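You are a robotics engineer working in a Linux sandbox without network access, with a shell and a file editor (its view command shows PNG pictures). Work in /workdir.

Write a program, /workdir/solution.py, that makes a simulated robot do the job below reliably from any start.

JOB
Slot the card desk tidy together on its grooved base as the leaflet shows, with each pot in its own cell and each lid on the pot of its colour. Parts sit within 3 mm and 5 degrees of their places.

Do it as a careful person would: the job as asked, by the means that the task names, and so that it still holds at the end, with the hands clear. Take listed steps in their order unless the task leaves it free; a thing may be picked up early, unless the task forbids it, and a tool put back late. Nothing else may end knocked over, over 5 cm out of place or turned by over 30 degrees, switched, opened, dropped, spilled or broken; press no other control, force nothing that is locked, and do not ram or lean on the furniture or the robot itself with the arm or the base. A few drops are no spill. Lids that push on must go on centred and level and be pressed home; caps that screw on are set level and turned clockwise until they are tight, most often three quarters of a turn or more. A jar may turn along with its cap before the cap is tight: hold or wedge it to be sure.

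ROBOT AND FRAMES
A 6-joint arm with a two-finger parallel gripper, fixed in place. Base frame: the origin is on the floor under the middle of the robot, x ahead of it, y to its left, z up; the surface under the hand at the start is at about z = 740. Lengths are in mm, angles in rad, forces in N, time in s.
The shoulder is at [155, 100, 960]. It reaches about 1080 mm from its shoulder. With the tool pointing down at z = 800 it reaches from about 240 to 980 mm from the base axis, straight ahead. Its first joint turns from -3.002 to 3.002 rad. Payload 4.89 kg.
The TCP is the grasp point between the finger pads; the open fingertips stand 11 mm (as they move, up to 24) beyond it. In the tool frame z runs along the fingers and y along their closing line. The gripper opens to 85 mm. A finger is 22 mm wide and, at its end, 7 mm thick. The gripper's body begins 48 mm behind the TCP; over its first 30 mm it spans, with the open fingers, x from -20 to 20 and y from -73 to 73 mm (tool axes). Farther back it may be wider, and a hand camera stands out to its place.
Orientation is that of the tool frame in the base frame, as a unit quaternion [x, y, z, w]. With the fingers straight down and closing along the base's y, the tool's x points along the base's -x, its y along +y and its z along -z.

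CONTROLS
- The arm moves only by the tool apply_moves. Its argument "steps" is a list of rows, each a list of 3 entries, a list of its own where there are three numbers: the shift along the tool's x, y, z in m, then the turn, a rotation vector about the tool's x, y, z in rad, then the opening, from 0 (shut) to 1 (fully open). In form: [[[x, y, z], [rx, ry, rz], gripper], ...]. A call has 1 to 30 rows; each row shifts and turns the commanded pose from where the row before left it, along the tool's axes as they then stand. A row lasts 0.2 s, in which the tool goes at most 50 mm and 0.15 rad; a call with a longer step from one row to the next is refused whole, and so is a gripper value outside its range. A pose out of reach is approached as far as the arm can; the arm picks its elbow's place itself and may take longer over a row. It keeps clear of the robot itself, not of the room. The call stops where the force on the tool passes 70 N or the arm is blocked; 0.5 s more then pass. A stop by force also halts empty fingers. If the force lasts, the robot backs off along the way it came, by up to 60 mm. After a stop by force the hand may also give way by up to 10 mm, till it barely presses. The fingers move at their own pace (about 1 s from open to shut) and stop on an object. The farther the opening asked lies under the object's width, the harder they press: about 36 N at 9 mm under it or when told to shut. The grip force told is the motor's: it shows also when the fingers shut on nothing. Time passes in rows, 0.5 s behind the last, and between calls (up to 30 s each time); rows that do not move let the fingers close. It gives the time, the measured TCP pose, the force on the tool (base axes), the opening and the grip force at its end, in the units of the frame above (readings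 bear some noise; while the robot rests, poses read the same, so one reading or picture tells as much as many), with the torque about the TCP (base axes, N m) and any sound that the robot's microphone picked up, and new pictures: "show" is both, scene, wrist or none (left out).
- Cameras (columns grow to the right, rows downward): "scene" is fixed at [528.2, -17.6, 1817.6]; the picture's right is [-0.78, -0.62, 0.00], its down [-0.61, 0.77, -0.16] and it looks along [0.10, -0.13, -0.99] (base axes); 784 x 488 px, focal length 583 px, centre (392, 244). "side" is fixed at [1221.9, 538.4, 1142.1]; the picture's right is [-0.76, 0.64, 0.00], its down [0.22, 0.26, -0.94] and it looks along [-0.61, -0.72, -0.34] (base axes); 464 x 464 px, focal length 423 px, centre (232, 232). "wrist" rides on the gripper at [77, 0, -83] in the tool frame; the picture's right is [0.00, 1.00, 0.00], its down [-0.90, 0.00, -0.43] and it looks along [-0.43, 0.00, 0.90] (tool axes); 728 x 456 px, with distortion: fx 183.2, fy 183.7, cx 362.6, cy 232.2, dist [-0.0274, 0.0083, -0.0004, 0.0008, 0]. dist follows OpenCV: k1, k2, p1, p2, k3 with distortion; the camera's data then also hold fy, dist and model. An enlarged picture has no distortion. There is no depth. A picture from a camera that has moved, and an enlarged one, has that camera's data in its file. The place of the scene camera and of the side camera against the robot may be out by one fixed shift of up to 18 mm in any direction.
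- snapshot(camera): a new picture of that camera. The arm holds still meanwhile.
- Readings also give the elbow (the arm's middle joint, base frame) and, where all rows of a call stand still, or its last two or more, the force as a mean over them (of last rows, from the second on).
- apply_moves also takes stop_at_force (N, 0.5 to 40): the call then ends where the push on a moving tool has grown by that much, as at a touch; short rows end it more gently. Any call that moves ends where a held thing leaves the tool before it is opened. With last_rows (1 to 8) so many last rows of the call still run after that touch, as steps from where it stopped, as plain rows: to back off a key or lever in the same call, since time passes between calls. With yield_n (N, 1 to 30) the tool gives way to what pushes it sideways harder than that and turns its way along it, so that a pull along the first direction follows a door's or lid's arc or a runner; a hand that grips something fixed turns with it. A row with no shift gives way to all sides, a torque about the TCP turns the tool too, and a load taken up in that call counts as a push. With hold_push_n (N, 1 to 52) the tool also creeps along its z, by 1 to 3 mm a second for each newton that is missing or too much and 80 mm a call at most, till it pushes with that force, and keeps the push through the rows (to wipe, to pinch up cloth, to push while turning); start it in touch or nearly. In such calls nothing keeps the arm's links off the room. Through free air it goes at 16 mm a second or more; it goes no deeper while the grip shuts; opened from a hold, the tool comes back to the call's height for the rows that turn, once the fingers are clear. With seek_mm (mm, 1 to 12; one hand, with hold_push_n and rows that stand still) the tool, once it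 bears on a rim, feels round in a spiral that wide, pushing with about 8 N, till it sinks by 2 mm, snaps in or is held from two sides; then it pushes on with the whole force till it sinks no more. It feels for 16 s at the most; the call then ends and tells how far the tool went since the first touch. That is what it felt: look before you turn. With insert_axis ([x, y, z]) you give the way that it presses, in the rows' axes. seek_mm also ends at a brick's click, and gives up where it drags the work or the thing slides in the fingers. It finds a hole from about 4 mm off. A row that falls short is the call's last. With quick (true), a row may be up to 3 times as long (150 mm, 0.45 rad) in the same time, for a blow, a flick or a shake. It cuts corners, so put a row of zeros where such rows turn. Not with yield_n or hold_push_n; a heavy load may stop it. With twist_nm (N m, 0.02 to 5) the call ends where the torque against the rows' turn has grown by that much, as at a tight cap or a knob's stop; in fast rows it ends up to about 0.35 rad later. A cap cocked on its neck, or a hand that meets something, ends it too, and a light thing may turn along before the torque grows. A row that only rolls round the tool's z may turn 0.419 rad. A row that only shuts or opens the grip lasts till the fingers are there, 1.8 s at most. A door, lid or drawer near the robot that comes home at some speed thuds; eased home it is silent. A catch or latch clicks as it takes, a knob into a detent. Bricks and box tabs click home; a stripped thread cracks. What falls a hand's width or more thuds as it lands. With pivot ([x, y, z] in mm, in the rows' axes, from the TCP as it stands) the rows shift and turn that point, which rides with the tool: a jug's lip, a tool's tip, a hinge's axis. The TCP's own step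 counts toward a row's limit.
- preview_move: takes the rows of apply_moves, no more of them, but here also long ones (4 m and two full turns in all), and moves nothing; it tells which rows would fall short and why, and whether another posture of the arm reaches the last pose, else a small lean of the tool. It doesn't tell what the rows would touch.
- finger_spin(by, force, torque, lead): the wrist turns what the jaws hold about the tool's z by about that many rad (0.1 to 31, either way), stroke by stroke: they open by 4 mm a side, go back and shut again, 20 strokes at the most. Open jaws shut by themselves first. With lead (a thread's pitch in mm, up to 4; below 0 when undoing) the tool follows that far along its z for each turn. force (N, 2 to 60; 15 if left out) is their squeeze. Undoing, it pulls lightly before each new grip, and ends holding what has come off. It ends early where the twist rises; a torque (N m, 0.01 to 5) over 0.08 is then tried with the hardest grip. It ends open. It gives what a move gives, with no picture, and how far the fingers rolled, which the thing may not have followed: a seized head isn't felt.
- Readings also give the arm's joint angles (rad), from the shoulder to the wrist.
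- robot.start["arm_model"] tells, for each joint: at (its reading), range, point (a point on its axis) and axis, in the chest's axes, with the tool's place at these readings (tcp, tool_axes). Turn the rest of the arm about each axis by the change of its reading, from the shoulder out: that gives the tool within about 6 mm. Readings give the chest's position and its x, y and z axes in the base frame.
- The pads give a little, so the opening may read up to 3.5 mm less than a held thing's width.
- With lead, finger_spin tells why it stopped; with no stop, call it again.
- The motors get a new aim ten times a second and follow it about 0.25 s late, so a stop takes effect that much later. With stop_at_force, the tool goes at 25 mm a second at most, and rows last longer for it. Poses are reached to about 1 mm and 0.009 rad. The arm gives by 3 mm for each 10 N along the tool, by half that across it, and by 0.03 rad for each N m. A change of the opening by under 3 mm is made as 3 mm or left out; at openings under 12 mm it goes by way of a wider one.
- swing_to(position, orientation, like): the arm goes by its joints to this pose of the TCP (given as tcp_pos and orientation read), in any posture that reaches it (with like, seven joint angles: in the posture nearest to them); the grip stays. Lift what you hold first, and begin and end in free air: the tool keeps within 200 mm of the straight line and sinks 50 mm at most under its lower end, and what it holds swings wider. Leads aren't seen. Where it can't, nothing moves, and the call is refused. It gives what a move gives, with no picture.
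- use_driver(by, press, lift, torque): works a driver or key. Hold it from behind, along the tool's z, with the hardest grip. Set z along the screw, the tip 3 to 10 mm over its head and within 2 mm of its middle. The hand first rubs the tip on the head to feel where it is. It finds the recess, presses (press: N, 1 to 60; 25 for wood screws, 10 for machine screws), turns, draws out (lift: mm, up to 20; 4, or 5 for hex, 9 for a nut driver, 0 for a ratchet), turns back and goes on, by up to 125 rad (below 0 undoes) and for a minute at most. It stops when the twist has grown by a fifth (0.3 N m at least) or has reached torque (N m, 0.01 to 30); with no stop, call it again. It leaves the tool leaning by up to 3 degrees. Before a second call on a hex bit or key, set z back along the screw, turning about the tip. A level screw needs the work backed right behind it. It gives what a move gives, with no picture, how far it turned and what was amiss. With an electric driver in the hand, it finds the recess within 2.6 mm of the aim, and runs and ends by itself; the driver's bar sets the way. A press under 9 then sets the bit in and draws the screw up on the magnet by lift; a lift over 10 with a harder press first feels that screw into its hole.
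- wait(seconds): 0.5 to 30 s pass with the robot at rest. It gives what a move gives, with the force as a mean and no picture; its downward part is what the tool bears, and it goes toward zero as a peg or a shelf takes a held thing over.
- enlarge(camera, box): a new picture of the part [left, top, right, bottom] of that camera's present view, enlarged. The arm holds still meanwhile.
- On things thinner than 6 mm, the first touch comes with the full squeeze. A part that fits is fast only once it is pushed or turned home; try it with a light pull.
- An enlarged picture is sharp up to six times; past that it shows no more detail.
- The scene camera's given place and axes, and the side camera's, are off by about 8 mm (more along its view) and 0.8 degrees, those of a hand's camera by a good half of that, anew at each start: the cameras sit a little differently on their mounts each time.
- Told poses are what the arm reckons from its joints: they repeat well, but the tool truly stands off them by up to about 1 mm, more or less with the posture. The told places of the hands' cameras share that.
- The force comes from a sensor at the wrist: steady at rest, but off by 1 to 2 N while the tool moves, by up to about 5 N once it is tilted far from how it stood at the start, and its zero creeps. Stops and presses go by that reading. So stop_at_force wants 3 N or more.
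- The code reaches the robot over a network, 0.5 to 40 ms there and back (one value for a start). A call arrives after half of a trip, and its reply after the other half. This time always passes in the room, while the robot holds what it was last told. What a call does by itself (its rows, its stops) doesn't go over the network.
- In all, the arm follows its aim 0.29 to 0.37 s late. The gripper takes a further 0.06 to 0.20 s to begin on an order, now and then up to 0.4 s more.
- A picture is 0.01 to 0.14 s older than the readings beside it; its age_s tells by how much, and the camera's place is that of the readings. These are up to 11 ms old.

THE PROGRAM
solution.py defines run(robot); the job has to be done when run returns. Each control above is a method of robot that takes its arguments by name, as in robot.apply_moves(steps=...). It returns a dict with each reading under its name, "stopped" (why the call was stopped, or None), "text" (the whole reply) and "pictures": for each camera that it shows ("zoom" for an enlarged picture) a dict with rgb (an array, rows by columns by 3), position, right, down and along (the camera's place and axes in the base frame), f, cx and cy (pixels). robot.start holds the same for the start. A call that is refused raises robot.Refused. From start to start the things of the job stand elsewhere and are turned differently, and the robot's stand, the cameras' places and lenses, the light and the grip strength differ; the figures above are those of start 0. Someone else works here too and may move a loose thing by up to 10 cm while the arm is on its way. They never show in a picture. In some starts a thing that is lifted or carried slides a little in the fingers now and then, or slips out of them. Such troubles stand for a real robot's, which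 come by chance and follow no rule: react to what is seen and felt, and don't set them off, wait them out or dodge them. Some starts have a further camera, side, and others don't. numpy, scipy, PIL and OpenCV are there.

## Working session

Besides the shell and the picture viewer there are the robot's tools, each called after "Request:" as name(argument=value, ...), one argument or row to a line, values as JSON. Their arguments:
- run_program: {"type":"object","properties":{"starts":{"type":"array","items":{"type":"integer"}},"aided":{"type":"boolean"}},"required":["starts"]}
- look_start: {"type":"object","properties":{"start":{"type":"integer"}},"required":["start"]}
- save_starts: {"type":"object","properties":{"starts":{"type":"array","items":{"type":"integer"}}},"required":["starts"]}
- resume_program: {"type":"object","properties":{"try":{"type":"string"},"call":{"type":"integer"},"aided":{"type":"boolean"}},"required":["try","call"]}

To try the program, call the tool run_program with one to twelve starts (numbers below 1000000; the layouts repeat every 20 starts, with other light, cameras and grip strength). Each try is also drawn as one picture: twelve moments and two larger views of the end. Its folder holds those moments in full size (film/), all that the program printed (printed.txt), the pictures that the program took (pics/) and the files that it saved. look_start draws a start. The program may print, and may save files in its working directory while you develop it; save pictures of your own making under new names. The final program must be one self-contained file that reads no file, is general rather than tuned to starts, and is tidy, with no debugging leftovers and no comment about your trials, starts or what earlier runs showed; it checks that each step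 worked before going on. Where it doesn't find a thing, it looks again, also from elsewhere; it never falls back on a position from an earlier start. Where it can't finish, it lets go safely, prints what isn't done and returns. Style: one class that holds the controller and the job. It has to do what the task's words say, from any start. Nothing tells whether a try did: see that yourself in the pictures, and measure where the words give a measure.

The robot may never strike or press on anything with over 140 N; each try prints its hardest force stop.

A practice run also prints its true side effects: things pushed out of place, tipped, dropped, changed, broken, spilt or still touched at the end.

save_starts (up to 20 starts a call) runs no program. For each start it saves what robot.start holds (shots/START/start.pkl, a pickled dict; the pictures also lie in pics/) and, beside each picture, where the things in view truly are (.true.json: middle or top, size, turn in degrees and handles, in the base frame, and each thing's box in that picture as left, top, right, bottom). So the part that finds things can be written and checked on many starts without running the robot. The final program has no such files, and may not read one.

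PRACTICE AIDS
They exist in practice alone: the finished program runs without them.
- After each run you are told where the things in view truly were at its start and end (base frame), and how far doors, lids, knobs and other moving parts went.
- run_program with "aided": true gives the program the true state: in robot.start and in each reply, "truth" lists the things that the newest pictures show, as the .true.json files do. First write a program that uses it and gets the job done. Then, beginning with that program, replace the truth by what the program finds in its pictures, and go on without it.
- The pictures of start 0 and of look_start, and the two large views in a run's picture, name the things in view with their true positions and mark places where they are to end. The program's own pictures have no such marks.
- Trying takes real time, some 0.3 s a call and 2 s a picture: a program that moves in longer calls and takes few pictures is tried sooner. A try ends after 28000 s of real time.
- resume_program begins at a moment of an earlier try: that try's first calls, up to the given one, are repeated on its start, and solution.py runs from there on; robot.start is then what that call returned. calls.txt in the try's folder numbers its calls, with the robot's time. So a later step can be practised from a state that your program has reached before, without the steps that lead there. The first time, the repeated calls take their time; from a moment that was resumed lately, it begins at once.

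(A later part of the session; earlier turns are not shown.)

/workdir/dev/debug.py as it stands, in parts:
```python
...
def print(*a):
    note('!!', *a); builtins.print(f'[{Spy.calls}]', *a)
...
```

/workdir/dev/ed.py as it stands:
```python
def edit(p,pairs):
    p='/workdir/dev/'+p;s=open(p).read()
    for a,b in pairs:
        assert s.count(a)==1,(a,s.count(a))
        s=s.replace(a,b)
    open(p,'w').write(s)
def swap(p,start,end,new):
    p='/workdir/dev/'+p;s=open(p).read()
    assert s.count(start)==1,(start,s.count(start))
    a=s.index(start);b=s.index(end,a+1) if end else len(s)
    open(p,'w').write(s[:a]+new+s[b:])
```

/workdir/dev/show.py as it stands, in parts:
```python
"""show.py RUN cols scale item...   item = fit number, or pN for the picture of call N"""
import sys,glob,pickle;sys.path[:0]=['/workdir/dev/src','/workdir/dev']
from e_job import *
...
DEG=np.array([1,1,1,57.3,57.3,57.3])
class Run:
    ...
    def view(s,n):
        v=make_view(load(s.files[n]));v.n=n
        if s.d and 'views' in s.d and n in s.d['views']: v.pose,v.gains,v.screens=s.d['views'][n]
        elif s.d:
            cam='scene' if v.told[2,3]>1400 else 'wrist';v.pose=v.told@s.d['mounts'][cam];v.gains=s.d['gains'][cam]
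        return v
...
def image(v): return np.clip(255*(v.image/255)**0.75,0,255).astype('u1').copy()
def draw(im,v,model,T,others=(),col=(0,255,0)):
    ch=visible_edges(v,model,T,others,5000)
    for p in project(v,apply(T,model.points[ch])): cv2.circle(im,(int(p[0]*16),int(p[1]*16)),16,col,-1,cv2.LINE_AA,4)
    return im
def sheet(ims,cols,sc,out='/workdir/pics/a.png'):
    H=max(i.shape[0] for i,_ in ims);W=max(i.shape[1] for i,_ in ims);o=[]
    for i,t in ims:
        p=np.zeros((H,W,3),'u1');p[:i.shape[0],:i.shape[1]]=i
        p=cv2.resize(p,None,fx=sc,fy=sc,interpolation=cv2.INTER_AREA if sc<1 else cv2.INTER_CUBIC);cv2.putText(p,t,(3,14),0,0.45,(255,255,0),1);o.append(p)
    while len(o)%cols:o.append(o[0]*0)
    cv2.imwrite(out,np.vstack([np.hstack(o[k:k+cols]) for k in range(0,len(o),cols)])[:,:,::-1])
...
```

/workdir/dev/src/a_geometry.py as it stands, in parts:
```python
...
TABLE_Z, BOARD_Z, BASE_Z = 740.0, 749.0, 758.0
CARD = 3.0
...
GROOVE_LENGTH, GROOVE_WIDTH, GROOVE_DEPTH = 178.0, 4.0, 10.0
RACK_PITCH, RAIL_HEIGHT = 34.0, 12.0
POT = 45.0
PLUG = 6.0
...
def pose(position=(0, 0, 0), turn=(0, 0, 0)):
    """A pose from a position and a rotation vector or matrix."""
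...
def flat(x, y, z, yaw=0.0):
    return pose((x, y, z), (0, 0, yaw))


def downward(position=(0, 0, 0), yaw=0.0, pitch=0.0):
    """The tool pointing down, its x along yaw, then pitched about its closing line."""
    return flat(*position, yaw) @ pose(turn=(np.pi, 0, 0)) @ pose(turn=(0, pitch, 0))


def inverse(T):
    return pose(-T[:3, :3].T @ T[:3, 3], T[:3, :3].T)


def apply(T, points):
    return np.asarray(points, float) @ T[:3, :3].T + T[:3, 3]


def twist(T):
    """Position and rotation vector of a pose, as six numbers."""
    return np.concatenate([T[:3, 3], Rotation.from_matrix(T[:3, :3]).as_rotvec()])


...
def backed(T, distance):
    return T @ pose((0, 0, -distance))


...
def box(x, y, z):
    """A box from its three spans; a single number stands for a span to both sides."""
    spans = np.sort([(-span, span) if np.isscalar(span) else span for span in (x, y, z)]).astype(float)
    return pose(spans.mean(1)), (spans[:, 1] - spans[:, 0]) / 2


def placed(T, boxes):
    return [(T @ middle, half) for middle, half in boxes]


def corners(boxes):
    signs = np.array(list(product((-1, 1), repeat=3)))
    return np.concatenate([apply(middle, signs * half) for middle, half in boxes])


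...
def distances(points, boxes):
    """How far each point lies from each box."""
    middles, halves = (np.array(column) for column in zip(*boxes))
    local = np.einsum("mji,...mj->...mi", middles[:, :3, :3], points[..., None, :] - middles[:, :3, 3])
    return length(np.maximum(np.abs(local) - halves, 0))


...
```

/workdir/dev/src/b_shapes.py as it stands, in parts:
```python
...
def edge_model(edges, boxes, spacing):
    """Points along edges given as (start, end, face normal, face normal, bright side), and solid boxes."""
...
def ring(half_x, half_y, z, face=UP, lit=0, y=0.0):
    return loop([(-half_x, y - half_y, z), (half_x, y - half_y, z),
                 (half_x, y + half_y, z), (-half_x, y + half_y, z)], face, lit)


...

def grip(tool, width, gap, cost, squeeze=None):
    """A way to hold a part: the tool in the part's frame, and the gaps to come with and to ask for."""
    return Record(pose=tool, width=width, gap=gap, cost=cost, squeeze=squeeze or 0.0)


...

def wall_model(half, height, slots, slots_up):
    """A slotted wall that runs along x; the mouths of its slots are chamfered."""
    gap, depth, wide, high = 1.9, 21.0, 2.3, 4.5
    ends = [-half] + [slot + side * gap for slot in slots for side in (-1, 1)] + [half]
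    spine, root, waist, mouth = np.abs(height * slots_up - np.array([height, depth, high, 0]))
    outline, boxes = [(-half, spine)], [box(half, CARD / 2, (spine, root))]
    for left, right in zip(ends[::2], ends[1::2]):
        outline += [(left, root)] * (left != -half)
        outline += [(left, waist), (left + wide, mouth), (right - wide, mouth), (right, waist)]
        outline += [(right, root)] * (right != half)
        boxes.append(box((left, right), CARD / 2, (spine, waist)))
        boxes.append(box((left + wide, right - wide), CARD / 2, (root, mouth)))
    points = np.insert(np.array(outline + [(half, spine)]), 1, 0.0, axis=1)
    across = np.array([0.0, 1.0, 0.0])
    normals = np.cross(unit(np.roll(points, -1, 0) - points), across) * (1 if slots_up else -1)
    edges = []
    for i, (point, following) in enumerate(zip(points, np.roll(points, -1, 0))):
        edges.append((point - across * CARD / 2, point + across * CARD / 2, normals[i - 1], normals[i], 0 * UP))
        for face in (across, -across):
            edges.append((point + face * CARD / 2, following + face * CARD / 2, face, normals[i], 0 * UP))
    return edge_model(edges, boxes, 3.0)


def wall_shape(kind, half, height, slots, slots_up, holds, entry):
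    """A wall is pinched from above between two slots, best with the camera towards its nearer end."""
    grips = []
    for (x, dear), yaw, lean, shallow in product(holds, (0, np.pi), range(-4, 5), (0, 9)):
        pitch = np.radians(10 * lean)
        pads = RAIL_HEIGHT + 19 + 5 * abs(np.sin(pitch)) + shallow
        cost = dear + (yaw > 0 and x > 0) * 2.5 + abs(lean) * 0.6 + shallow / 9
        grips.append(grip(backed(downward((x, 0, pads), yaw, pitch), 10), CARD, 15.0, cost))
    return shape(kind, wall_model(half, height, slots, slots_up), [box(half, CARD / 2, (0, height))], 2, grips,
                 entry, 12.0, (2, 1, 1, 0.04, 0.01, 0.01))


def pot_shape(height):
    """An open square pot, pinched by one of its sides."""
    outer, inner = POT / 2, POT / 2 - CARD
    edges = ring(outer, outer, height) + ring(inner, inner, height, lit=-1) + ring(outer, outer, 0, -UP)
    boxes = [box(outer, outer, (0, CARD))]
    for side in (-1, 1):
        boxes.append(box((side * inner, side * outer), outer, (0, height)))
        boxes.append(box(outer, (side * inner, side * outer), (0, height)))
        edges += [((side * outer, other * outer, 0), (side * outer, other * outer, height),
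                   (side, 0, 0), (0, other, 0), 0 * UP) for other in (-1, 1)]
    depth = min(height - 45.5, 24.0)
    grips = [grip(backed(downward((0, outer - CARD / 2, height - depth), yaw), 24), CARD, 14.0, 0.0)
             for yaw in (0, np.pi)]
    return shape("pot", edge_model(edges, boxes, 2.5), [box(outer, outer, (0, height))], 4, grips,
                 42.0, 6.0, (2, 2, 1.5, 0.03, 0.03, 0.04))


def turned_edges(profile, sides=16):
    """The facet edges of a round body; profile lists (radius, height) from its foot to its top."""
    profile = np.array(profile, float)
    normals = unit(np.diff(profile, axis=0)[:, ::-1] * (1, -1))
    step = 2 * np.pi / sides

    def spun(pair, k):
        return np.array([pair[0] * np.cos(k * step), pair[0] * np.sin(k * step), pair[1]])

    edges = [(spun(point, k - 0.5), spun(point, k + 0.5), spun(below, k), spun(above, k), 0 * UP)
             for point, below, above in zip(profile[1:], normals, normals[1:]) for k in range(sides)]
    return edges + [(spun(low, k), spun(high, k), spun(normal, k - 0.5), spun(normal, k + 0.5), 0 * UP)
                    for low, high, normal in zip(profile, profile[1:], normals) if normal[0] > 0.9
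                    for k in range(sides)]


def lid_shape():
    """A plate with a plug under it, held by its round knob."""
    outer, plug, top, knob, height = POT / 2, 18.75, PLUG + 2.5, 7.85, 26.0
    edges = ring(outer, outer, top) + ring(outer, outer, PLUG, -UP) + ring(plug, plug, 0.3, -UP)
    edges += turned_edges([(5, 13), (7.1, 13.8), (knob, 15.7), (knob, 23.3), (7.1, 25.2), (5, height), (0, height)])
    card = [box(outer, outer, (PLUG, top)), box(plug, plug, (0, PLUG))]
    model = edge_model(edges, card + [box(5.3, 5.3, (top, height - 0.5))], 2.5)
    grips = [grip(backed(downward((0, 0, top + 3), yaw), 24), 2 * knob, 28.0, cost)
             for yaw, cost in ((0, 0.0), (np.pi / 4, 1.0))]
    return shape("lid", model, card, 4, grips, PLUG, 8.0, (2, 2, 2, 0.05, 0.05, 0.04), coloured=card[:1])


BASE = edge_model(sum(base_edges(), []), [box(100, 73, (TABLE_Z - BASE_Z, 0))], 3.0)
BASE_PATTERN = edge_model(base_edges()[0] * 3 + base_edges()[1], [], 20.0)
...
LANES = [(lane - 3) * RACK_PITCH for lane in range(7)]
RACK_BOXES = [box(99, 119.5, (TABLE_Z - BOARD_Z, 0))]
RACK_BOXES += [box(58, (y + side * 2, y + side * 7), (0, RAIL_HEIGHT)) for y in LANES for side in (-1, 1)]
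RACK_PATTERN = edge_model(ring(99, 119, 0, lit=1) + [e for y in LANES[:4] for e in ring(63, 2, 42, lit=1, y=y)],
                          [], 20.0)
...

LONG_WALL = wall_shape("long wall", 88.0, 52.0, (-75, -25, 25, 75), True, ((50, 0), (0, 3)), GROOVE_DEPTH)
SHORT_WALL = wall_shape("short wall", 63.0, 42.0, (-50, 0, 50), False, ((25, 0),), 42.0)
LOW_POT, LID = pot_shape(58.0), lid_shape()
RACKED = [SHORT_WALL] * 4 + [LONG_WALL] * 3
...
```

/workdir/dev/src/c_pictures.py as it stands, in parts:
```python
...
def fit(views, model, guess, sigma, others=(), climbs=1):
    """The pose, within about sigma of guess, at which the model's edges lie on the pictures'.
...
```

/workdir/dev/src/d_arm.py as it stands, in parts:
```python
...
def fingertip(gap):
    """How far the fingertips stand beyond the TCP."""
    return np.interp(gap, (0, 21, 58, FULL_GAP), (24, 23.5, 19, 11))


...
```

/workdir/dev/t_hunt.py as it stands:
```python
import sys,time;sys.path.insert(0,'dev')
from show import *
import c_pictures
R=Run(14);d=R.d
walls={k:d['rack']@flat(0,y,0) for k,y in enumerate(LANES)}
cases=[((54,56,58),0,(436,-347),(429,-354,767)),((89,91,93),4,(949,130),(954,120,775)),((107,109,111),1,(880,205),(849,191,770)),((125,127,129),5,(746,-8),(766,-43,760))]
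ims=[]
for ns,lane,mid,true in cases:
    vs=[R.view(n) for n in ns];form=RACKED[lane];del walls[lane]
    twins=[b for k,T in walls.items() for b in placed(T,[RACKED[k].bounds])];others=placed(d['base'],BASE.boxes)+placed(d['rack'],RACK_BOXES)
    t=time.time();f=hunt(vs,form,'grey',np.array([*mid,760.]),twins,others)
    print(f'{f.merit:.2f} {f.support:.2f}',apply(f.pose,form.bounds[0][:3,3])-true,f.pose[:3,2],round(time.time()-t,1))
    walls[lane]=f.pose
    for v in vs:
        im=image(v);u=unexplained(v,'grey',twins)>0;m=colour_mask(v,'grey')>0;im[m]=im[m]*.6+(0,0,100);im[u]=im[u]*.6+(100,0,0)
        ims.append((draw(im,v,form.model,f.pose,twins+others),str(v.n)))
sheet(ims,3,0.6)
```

View /workdir/pics/a.png

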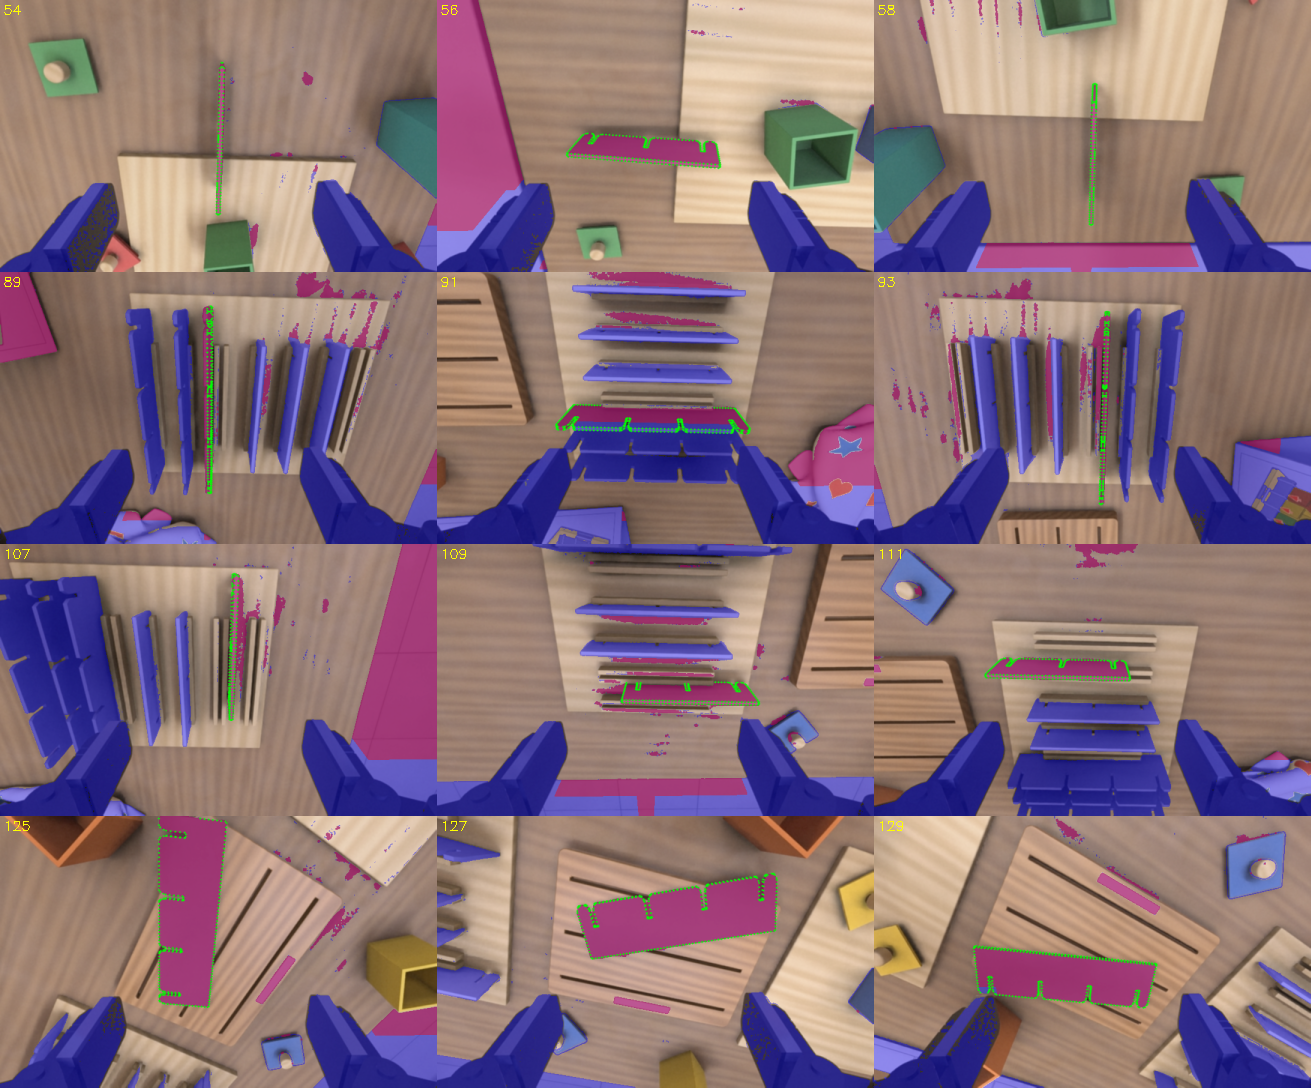

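```bash
cd /workdir; cp -r dev/src dev/src_v1; cd dev/src; mv d_arm.py b_arm.py; mv c_pictures.py d_pictures.py; mv b_shapes.py c_shapes.py; rm -rf __pycache__
sed -i '1s/.*/from a_geometry import */' b_arm.py; sed -i '1s/.*/from b_arm import */' c_shapes.py; sed -i '1s/.*/from c_shapes import */' d_pictures.py; sed -i '1s/.*/from d_pictures import */' e_job.py
cd /workdir; sed -i 's/c_pictures/d_pictures/' dev/*.py
python3 - <<'EOF'
import sys; sys.path.insert(0,'/workdir/dev')
from ed import *
swap('src/c_shapes.py','def grip(tool','def wall_model','''def grip(tips, width, cost, deeper=0.0):
    """A way to hold a part, by the pose of the fingertips in its frame. Across a wide span the squeeze is light.

    deeper is how much farther the fingers may go, unless they touch what the part lies on.
    """
    return Record(pose=backed(tips, fingertip(width)), width=width, gap=width + 12, cost=cost, deeper=deeper,
                  squeeze=width - 2 if width > 20 else 0.0)


def rest(hull, turn, cost, slotted=False):
    """A way to set a part down over the origin. Its cost tells how far that leaves it from a good hold."""
    points = apply(pose(turn=turn), corners(hull))
    middle = (points.min(0) + points.max(0)) / 2
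    return Record(pose=pose(-np.array([*middle[:2], points[:, 2].min()]), turn), cost=cost, slotted=slotted)


def shape(kind, model, hull, sides, grips, coloured=None, **facts):
    """What is known of a kind of part. Its origin is the middle of its underside.

    sides is the order of its symmetry. Of the facts, entry is how deep it goes into its place, caught the
    height under which it is sure to be in, press the force that takes it home, and play how far off it may
    be from where it is expected.
    """
    rng = np.random.default_rng(0)
    body = [apply(middle, rng.uniform(-1, 1, (int(np.prod(half) / 25) + 1, 3)) * np.maximum(half - 1.2, 0))
            for middle, half in coloured or model.boxes]
    bounds = middle, half = box(*np.column_stack([corners(model.boxes).min(0), corners(model.boxes).max(0)]))
    halo = apply(middle, np.array(list(product(np.linspace(-1, 1, 5), repeat=3))) * (half + 7) * (half > CARD))
    turns = [flat(0, 0, 0, 2 * np.pi * k / sides) for k in range(sides)]
    return Record(kind=kind, model=model, hull=corners(hull), body=np.concatenate(body), bounds=bounds, half=half,
                  halo=np.unique(halo[distances(halo, [bounds])[:, 0] > 5], axis=0), turns=turns, **facts,
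                  grips=[Record(**{**vars(g), "pose": turn @ g.pose}) for turn in turns for g in grips])


def spanning_grips(points, leans, beyond):
    """Grips across a pot or a lid's plate, the fingertips a little beyond one of the points."""
    return [grip(backed(downward(point, yaw, pitch), -beyond), POT, 6.0)
            for point, yaw, pitch in product(points, (0, np.pi), np.radians(leans))]


''')
swap('src/c_shapes.py','def wall_shape','def pot_shape','''def wall_shape(kind, half, height, slots, slots_up, holds, **facts):
    """A wall is pinched by its faces, best between two slots with the camera towards its nearer end.

    One that lies flat is taken across its height and stood on end in the rack, where it can be pinched.
    """
    hull, grips = [box(half, CARD / 2, (0, height))], []
    overturned, lying = pose((0, 0, height), (np.pi, 0, 0)), pose((0, 0, height / 2), (-np.pi / 2, 0, 0))
    for (x, dear), yaw, pitch in product(holds + ((half - 8, 5),), (0, np.pi), np.radians(range(-50, 51, 10))):
        for pads, shallow in ((31, 0), (40, 1), (height + 3, 4)):
            tips = backed(downward((x, 0, pads + 5 * abs(np.sin(pitch))), yaw, pitch), -14)
            cost = dear + (yaw > 0 and x > 0) * 2.5 + abs(pitch) * 3.5 + shallow
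            grips += [grip(tips, CARD, cost), grip(overturned @ tips, CARD, cost)]
    solid = [x for x in (0, 14, 25, 38, 50, 62, half - 5.5) if x < half - 5 and min(abs(x - s) for s in slots) > 7]
    for x, side, yaw, pitch in product(solid, (-1, 1), (0, np.pi), np.radians((0, -30, 30, -40, 40))):
        tips = downward((side * x, 0, 0.7), yaw, pitch) @ pose((11 * np.sign(pitch), 0, 0))
        grips.append(grip(lying @ tips, height, 8 + abs(x - 45) / 15 + abs(pitch) * 3, deeper=3.5))
    rests = [rest(hull, (0, 0, 0), 0, True)] + [rest(hull, (0, side * np.pi / 2, 0), 4, True) for side in (-1, 1)]
    rests += [rest(hull, (side * np.pi / 2, 0, 0), 25) for side in (-1, 1)]
    return shape(kind, wall_model(half, height, slots, slots_up), hull, 2, grips, rests=rests, press=12.0,
                 play=np.array([2, 1, 1, 0.04, 0.01, 0.01]), **facts)


''')
swap('src/c_shapes.py','    depth = min(height - 45.5','def turned_edges','''    grips = [grip(backed(downward((0, outer - CARD / 2, height), yaw, np.radians(side * lean)), -depth), CARD, lean / 15)
             for lean, depth in ((0, min(height - 45.5, 24.0)), (25, 15.0), (45, 13.0))
             for side in ((-1, 1) if lean else (1,)) for yaw in (0, np.pi)]
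    grips += spanning_grips([(0, 0, z) for z in (20, height / 2, height - 20)], range(0, 360, 45), 6)
    hull = [box(outer, outer, (0, height))]
    rests = [rest(hull, (0, 0, 0), 0), rest(hull, (0, np.pi / 2, 0), 20)]
    return shape("pot", edge_model(edges, boxes, 2.5), hull, 4, grips, rests=rests, entry=42.0, caught=30.0,
                 press=6.0, play=np.array([2, 2, 1.5, 0.03, 0.03, 0.04]))


''')
swap('src/c_shapes.py','    grips = [grip(backed(downward((0, 0, top + 3)','BASE = edge_model','''    grips = [grip(downward((0, 0, top + 3 + 11 * abs(np.sin(pitch))), yaw, pitch), 2 * knob, yaw + 8 * abs(pitch))
             for yaw, pitch in product((0, np.pi / 4), np.radians((0, -25, 25)))]
    grips += spanning_grips([(0, 0, PLUG + 1)], range(70, 291, 10), 4)
    rests = [rest(model.boxes, (0, np.radians(lean), 0), cost) for lean, cost in ((0, 0), (25, 2), (45, 5), (132, 20))]
    return shape("lid", model, card, 4, grips, coloured=card[:1], rests=rests, entry=PLUG, caught=3.5, press=8.0,
                 play=np.array([2, 2, 2, 0.05, 0.05, 0.04]))


''')
edit('src/c_shapes.py',[('''RACK_BOXES = [box(99, 119.5, (TABLE_Z - BOARD_Z, 0))]
RACK_BOXES += [box(58, (y + side * 2, y + side * 7), (0, RAIL_HEIGHT)) for y in LANES for side in (-1, 1)]
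''','''RAILS = [y + side * 4.5 for y in LANES for side in (-1, 1)]
RACK = edge_model([edge for y in RAILS for edge in ring(RAIL_REACH, 2.5, RAIL_HEIGHT, y=y)],
                  [box(99, 119.5, (TABLE_Z - BOARD_Z, 0))]
                  + [box(RAIL_REACH, (y - 2.5, y + 2.5), (0, RAIL_HEIGHT)) for y in RAILS], 3.0)
'''),('((50, 0), (0, 3)), GROOVE_DEPTH)','((50, 0), (0, 3)), entry=GROOVE_DEPTH)'),('((25, 0),), 42.0)','((25, 0),), entry=42.0, caught=12.0)')])
edit('src/a_geometry.py',[('RACK_PITCH, RAIL_HEIGHT = 34.0, 12.0','RACK_PITCH, RAIL_HEIGHT, RAIL_REACH = 34.0, 12.0, 58.0')])
EOF
sed -i 's/RACK_BOXES/RACK.boxes/g' dev/src/e_job.py dev/t_hunt.py
cat > dev/t_rails.py <<'EOF'
import sys,time;sys.path.insert(0,'dev')
from show import *
ims=[]
for r,ns in (('14',(109,111,107,91)),('11_2',(118,172,155)),('11_4',(15,))):
  R=Run(r);d=R.d
  for n in ns:
    if n not in R.files: continue
    v=R.view(n);lanes={'14':(2,3,5,6),'11_2':(0,1,2,3) if n==118 else (3,) if n==172 else (2,3),'11_4':range(7)}[r]
    others=[b for k in lanes for b in placed(d['rack']@flat(0,LANES[k],0),RACKED[k].model.boxes)]
    f=fit([v],RACK,d['rack'],(2,2,1.5,.003,.003,.02),others);print(r,n,f'{f.support:.2f}/{f.asked}',twist(inverse(d['rack'])@f.pose)*DEG)
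    if n in(111,172): ims.append((draw(image(v),v,RACK,f.pose,others),str(n)))
  v=R.view(ns[0]) if ns[0] in R.files else v
sheet(ims,2,1.0)
print([len(f.grips) for f in (LONG_WALL,SHORT_WALL,LOW_POT,LID)],[len(f.halo) for f in (LONG_WALL,SHORT_WALL,LOW_POT,LID)],[len(f.body) for f in (LONG_WALL,SHORT_WALL,LOW_POT,LID)])
EOF
python3 dev/t_rails.py
```

```text
14 109 0.85/680 [-0.37 -0.55  0.85 -0.21  0.01  0.09]
14 111 0.76/697 [-0.34 -0.51  0.56  0.17  0.02  0.06]
14 107 0.84/379 [-0.61 -0.62  0.79 -0.05  0.   -0.03]
14 91 0.72/644 [-0.14 -1.24  2.27  0.    0.01  0.01]
11_2 118 0.81/295 [-0.46 -0.12  0.39  0.1   0.    0.  ]
11_2 172 0.98/404 [-0.19 -0.52  0.83 -0.04 -0.01  0.09]
11_2 155 0.94/640 [-0.23 -0.62  1.06  0.02 -0.03  0.07]
11_4 15 0.58/458 [-0.09 -0.22 -0.5   0.01 -0.01 -0.61]
[1032, 688, 232, 208] [16, 16, 98, 98] [245, 140, 191, 26]
```

View /workdir/pics/a.png

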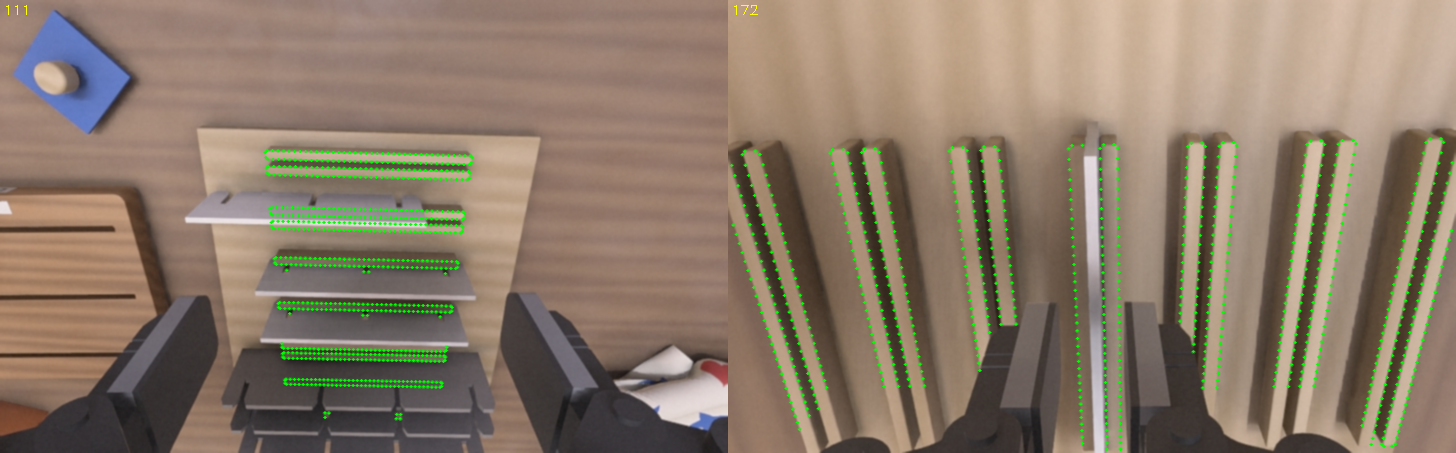

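```bash
cd /workdir; wc -l dev/src/*.py; cat dev/src/a_geometry.py dev/src/b_arm.py
```

```text
  155 dev/src/a_geometry.py
   97 dev/src/b_arm.py
  219 dev/src/c_shapes.py
  389 dev/src/d_pictures.py
  485 dev/src/e_job.py
 1345 total
"""Slots the card desk tidy together on its grooved base, in the order of its leaflet.

Lengths are in mm and angles in rad. A pose is a 4x4 matrix; a box is (pose of its middle, half sizes).
"""
from contextlib import suppress
from itertools import permutations, product
from types import SimpleNamespace as Record

import cv2
import numpy as np
from scipy.spatial.transform import Rotation

TABLE_Z, BOARD_Z, BASE_Z = 740.0, 749.0, 758.0
CARD = 3.0
PITCH = 50.0
GROOVE_LENGTH, GROOVE_WIDTH, GROOVE_DEPTH = 178.0, 4.0, 10.0
RACK_PITCH, RAIL_HEIGHT, RAIL_REACH = 34.0, 12.0, 58.0
POT = 45.0
PLUG = 6.0
FULL_GAP = 85.0
UP = np.array([0.0, 0.0, 1.0])

# Hue from, hue to (degrees), least and most saturation.
COLOURS = {"red": (-20, 8.5, 0.42, 1), "orange": (9, 29, 0.52, 1), "yellow": (35, 60, 0.47, 1),
           "green": (85, 160, 0.25, 1), "teal": (163, 199, 0.33, 1), "blue": (216, 245, 0.33, 1),
           "grey": (0, 360, 0, 0.19)}
PAINTS = [colour for colour in COLOURS if colour != "grey"]
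BASE_TINT = np.array([1.0, 0.787, 0.6])


# ---------------------------------------------------------------- geometry

def pose(position=(0, 0, 0), turn=(0, 0, 0)):
    """A pose from a position and a rotation vector or matrix."""
    T = np.eye(4)
    turn = np.asarray(turn, float)
    T[:3, :3] = turn if turn.ndim == 2 else cv2.Rodrigues(turn)[0]
    T[:3, 3] = position
    return T


def flat(x, y, z, yaw=0.0):
    return pose((x, y, z), (0, 0, yaw))


def downward(position=(0, 0, 0), yaw=0.0, pitch=0.0):
    """The tool pointing down, its x along yaw, then pitched about its closing line."""
    return flat(*position, yaw) @ pose(turn=(np.pi, 0, 0)) @ pose(turn=(0, pitch, 0))


def inverse(T):
    return pose(-T[:3, :3].T @ T[:3, 3], T[:3, :3].T)


def apply(T, points):
    return np.asarray(points, float) @ T[:3, :3].T + T[:3, 3]


def twist(T):
    """Position and rotation vector of a pose, as six numbers."""
    return np.concatenate([T[:3, 3], Rotation.from_matrix(T[:3, :3]).as_rotvec()])


def nudged(T, step):
    return T @ pose(step[:3], step[3:])


def shifted(T, offset):
    return pose(offset) @ T


def raised(T, height):
    return shifted(T, UP * height)


def backed(T, distance):
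    return T @ pose((0, 0, -distance))


def heading(T):
    return np.arctan2(T[..., 1, 0], T[..., 0, 0])


def wrap(angle):
    return (angle + np.pi) % (2 * np.pi) - np.pi


def length(v):
    return np.linalg.norm(v, axis=-1)


def unit(v):
    return v / np.maximum(length(v), 1e-9)[..., None]


def apart(A, B):
    """The distance and the angle between two poses."""
    change = twist(inverse(A) @ B)
    return length(change[:3]), length(change[3:])


def box(x, y, z):
    """A box from its three spans; a single number stands for a span to both sides."""
    spans = np.sort([(-span, span) if np.isscalar(span) else span for span in (x, y, z)]).astype(float)
    return pose(spans.mean(1)), (spans[:, 1] - spans[:, 0]) / 2


def placed(T, boxes):
    return [(T @ middle, half) for middle, half in boxes]


def corners(boxes):
    signs = np.array(list(product((-1, 1), repeat=3)))
    return np.concatenate([apply(middle, signs * half) for middle, half in boxes])


def hidden(eyes, points, boxes, shrink=0.25):
    """Which points a box hides from the eye, or from their eyes."""
    out = np.zeros(len(points), bool)
    for middle, half in boxes:
        back = inverse(middle)
        start = apply(back, points)
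        way = apply(back, eyes) - start
        way[np.abs(way) < 1e-9] = 1e-9
        low, high = (shrink - half - start) / way, (half - shrink - start) / way
        enter, leave = np.minimum(low, high).max(1), np.maximum(low, high).min(1)
        out |= (enter < leave) & (leave > 0) & (enter < 1)
    return out


def distances(points, boxes):
    """How far each point lies from each box."""
    middles, halves = (np.array(column) for column in zip(*boxes))
    local = np.einsum("mji,...mj->...mi", middles[:, :3, :3], points[..., None, :] - middles[:, :3, 3])
    return length(np.maximum(np.abs(local) - halves, 0))


def clearance(frames, boxes, others, enough=25.0):
    """For each of the frames, the least room between the boxes that ride with it and the others."""
    room = np.full(len(frames), enough)
    if not (len(frames) and boxes and others):
        return room
    mine = (frames[:, None] @ np.array([middle for middle, _ in boxes])).reshape(-1, 4, 4)
    sizes = np.tile([half for _, half in boxes], (len(frames), 1))
    i, j = np.nonzero(distances(mine[:, :3, 3], others) - length(sizes)[:, None] < enough)
    theirs, halves = (np.array(column)[j] for column in zip(*others))
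    edges = mine[i, :3, :3].transpose(0, 2, 1) @ theirs[:, :3, :3]
    offset = np.einsum("pji,pj->pi", theirs[:, :3, :3], mine[i, :3, 3] - theirs[:, :3, 3])
    crossed = np.cross(np.eye(3)[:, None], edges[:, None]).reshape(-1, 9, 3)
    axes = np.concatenate([np.broadcast_to(np.eye(3), edges.shape), edges, crossed], axis=1)
    gaps = (np.abs(axes @ offset[..., None]) - np.abs(axes) @ halves[..., None]
            - np.abs(axes @ edges.transpose(0, 2, 1)) @ sizes[i, :, None])[..., 0]
    gaps = np.where(length(axes) > 1e-3, gaps / np.maximum(length(axes), 1e-3), -np.inf)
    np.minimum.at(room, i // len(boxes), gaps.max(1))
    return room
from a_geometry import *


# ---------------------------------------------------------------- hand and arm

CAMERA = pose((77, 0, -83), np.array([[0, 1, 0], [-0.9023, 0, -0.431], [-0.431, 0, 0.9023]]).T)
HOUSING = [box(20, 38, (-49, -78)), box(30, 50, (-78, -103)), box(38, 38, (-103, -200)),
           box((-55, -30), 17, (-85, -121))]
CAMERA_BOXES = [box((62, 98), 14, (-84, -118)), box((38, 70), 10, (-102, -136))]


def fingertip(gap):
    """How far the fingertips stand beyond the TCP."""
    return np.interp(gap, (0, 21, 58, FULL_GAP), (24, 23.5, 19, 11))


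def finger_boxes(gap):
    tip, face, elbow = fingertip(gap), gap / 2, np.interp(gap, (0, 21, FULL_GAP), (62, 66, 75))
    boxes = []
    for side in (-1, 1):
        boxes += [box(11, (side * face, side * (face + 7)), (tip, tip - 38)),
                  box(7.5, (side * face, side * (face + 13.5)), (tip - 6, tip - 42)),
                  box(17.5, (side * face, side * min(face + 32, elbow)), (tip - 39, tip - 52)),
                  box(17.5, (side * 4, side * min(face + 44, elbow)), (tip - 52, -55)),
                  box(19, (side * 4, side * elbow), (-52, -92))]
    return boxes


def hand_boxes(gap):
    return finger_boxes(gap) + HOUSING + CAMERA_BOXES


def measure_arm(start):
    """The arm's link lengths and joint ranges, from the robot's own model of it."""
    model = start["arm_model"]
    points, axes, tcp = np.array(model["point"]), np.array(model["axis"]), np.array(model["tcp"])
    foot, shoulder, _, elbow, wrist, knuckle, _ = points
    across, forward = axes[1], -axes[5]
    centre = knuckle + forward * ((tcp - knuckle) @ forward)
    upper, fore = length(np.cross([elbow - shoulder, wrist - elbow], across))
    return Record(foot=foot + start["chest position"], upper=upper, fore=fore, aside=(centre - foot) @ across,
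                  link=length(centre - knuckle), hand=length(tcp - centre), offset=(knuckle - wrist) @ across,
                  most_roll=model["range"][6][1] - 0.06)


def wrist_axes(arm, positions, pointing):
    """The wrist's centre, the shoulder's axis and the fifth joint's axis for TCPs and tool z axes."""
    centre = positions - arm.hand * pointing
    x, y = (centre - arm.foot)[:, :2].T
    bearing = np.arctan2(y, x) - np.arcsin(np.minimum(arm.aside / np.hypot(x, y), 1))
    across = np.column_stack([-np.sin(bearing), np.cos(bearing), 0 * bearing])
    return centre, across, unit(np.cross(across, pointing))


def posture(arm, tools):
    """For tool poses: whether the arm reaches them, the last joint's angle, and points along the links."""
    pointing, sideways = tools[:, :3, 2], tools[:, :3, 0]
    centre, across, fifth = wrist_axes(arm, tools[:, :3, 3], pointing)
    knuckle = centre + arm.link * fifth
    span = knuckle - arm.aside * across - arm.foot
    far = length(span)
    along = (far ** 2 + arm.upper ** 2 - arm.fore ** 2) / (2 * far)
    rise = np.sqrt(np.maximum(arm.upper ** 2 - along ** 2, 0))
    elbow = arm.foot + unit(span) * along[:, None] + np.cross(unit(span), across) * rise[:, None]
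    wrist = knuckle - arm.offset * across
    roll = np.arctan2((np.cross(fifth, sideways) * pointing).sum(1), (fifth * sideways).sum(1))
    reached = ((far < arm.upper + arm.fore - 12) & (far > 150) & (np.abs(roll) < arm.most_roll)
               & (np.abs((across * pointing).sum(1)) < 0.9) & (length((centre - arm.foot)[:, :2]) > arm.aside + 70))
    links = [centre, knuckle] + [wrist + t * (elbow - wrist) for t in np.linspace(0, 1, 5)]
    return Record(reached=reached, roll=roll, links=np.stack(links, axis=1))


def swing(arm, start, goal, fineness=1):
    """Poses from start to goal, round the arm's foot and without passing the last joint's stop."""
    rolls = posture(arm, np.array([start, goal])).roll
    ends = np.array([start[:3, 3], goal[:3, 3]]) - arm.foot
    bearings = np.unwrap(np.arctan2(ends[:, 1], ends[:, 0]))
    t = np.linspace(0, 1, 1001)[:, None]
    blend = np.hstack([1 - t, t])
    radius, bearing, roll = blend @ length(ends[:, :2]), blend @ bearings, (blend @ rolls)[:, None]
    positions = arm.foot + np.column_stack([radius * np.cos(bearing), radius * np.sin(bearing), blend @ ends[:, 2]])
    pointing = unit(blend @ np.array([start[:3, 2], goal[:3, 2]]))
    fifth = wrist_axes(arm, positions, pointing)[2]
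    sideways = np.cos(roll) * fifth + np.sin(roll) * np.cross(pointing, fifth)
    axes = np.stack([sideways, np.cross(pointing, sideways), pointing], axis=-1)
    turned = Rotation.from_matrix(axes[:-1].transpose(0, 2, 1) @ axes[1:]).magnitude()
    rows = np.cumsum(np.maximum(length(np.diff(positions, axis=0)) / 44, turned / 0.13)) * fineness
    chosen = np.searchsorted(rows, np.linspace(0, rows[-1], int(rows[-1]) + 2)[1:]) + 1
    return [pose(positions[k], axes[k]) for k in chosen]


def line(start, goal, stride=25.0):
    """Poses along the straight way from start to goal."""
    distance, angle = apart(start, goal)
    count = max(1, int(np.ceil(max(distance / stride, angle / 0.1) - 1e-6)))
    change = twist(inverse(start) @ goal)
    return [nudged(start, change * (k + 1) / count) for k in range(count)]
```

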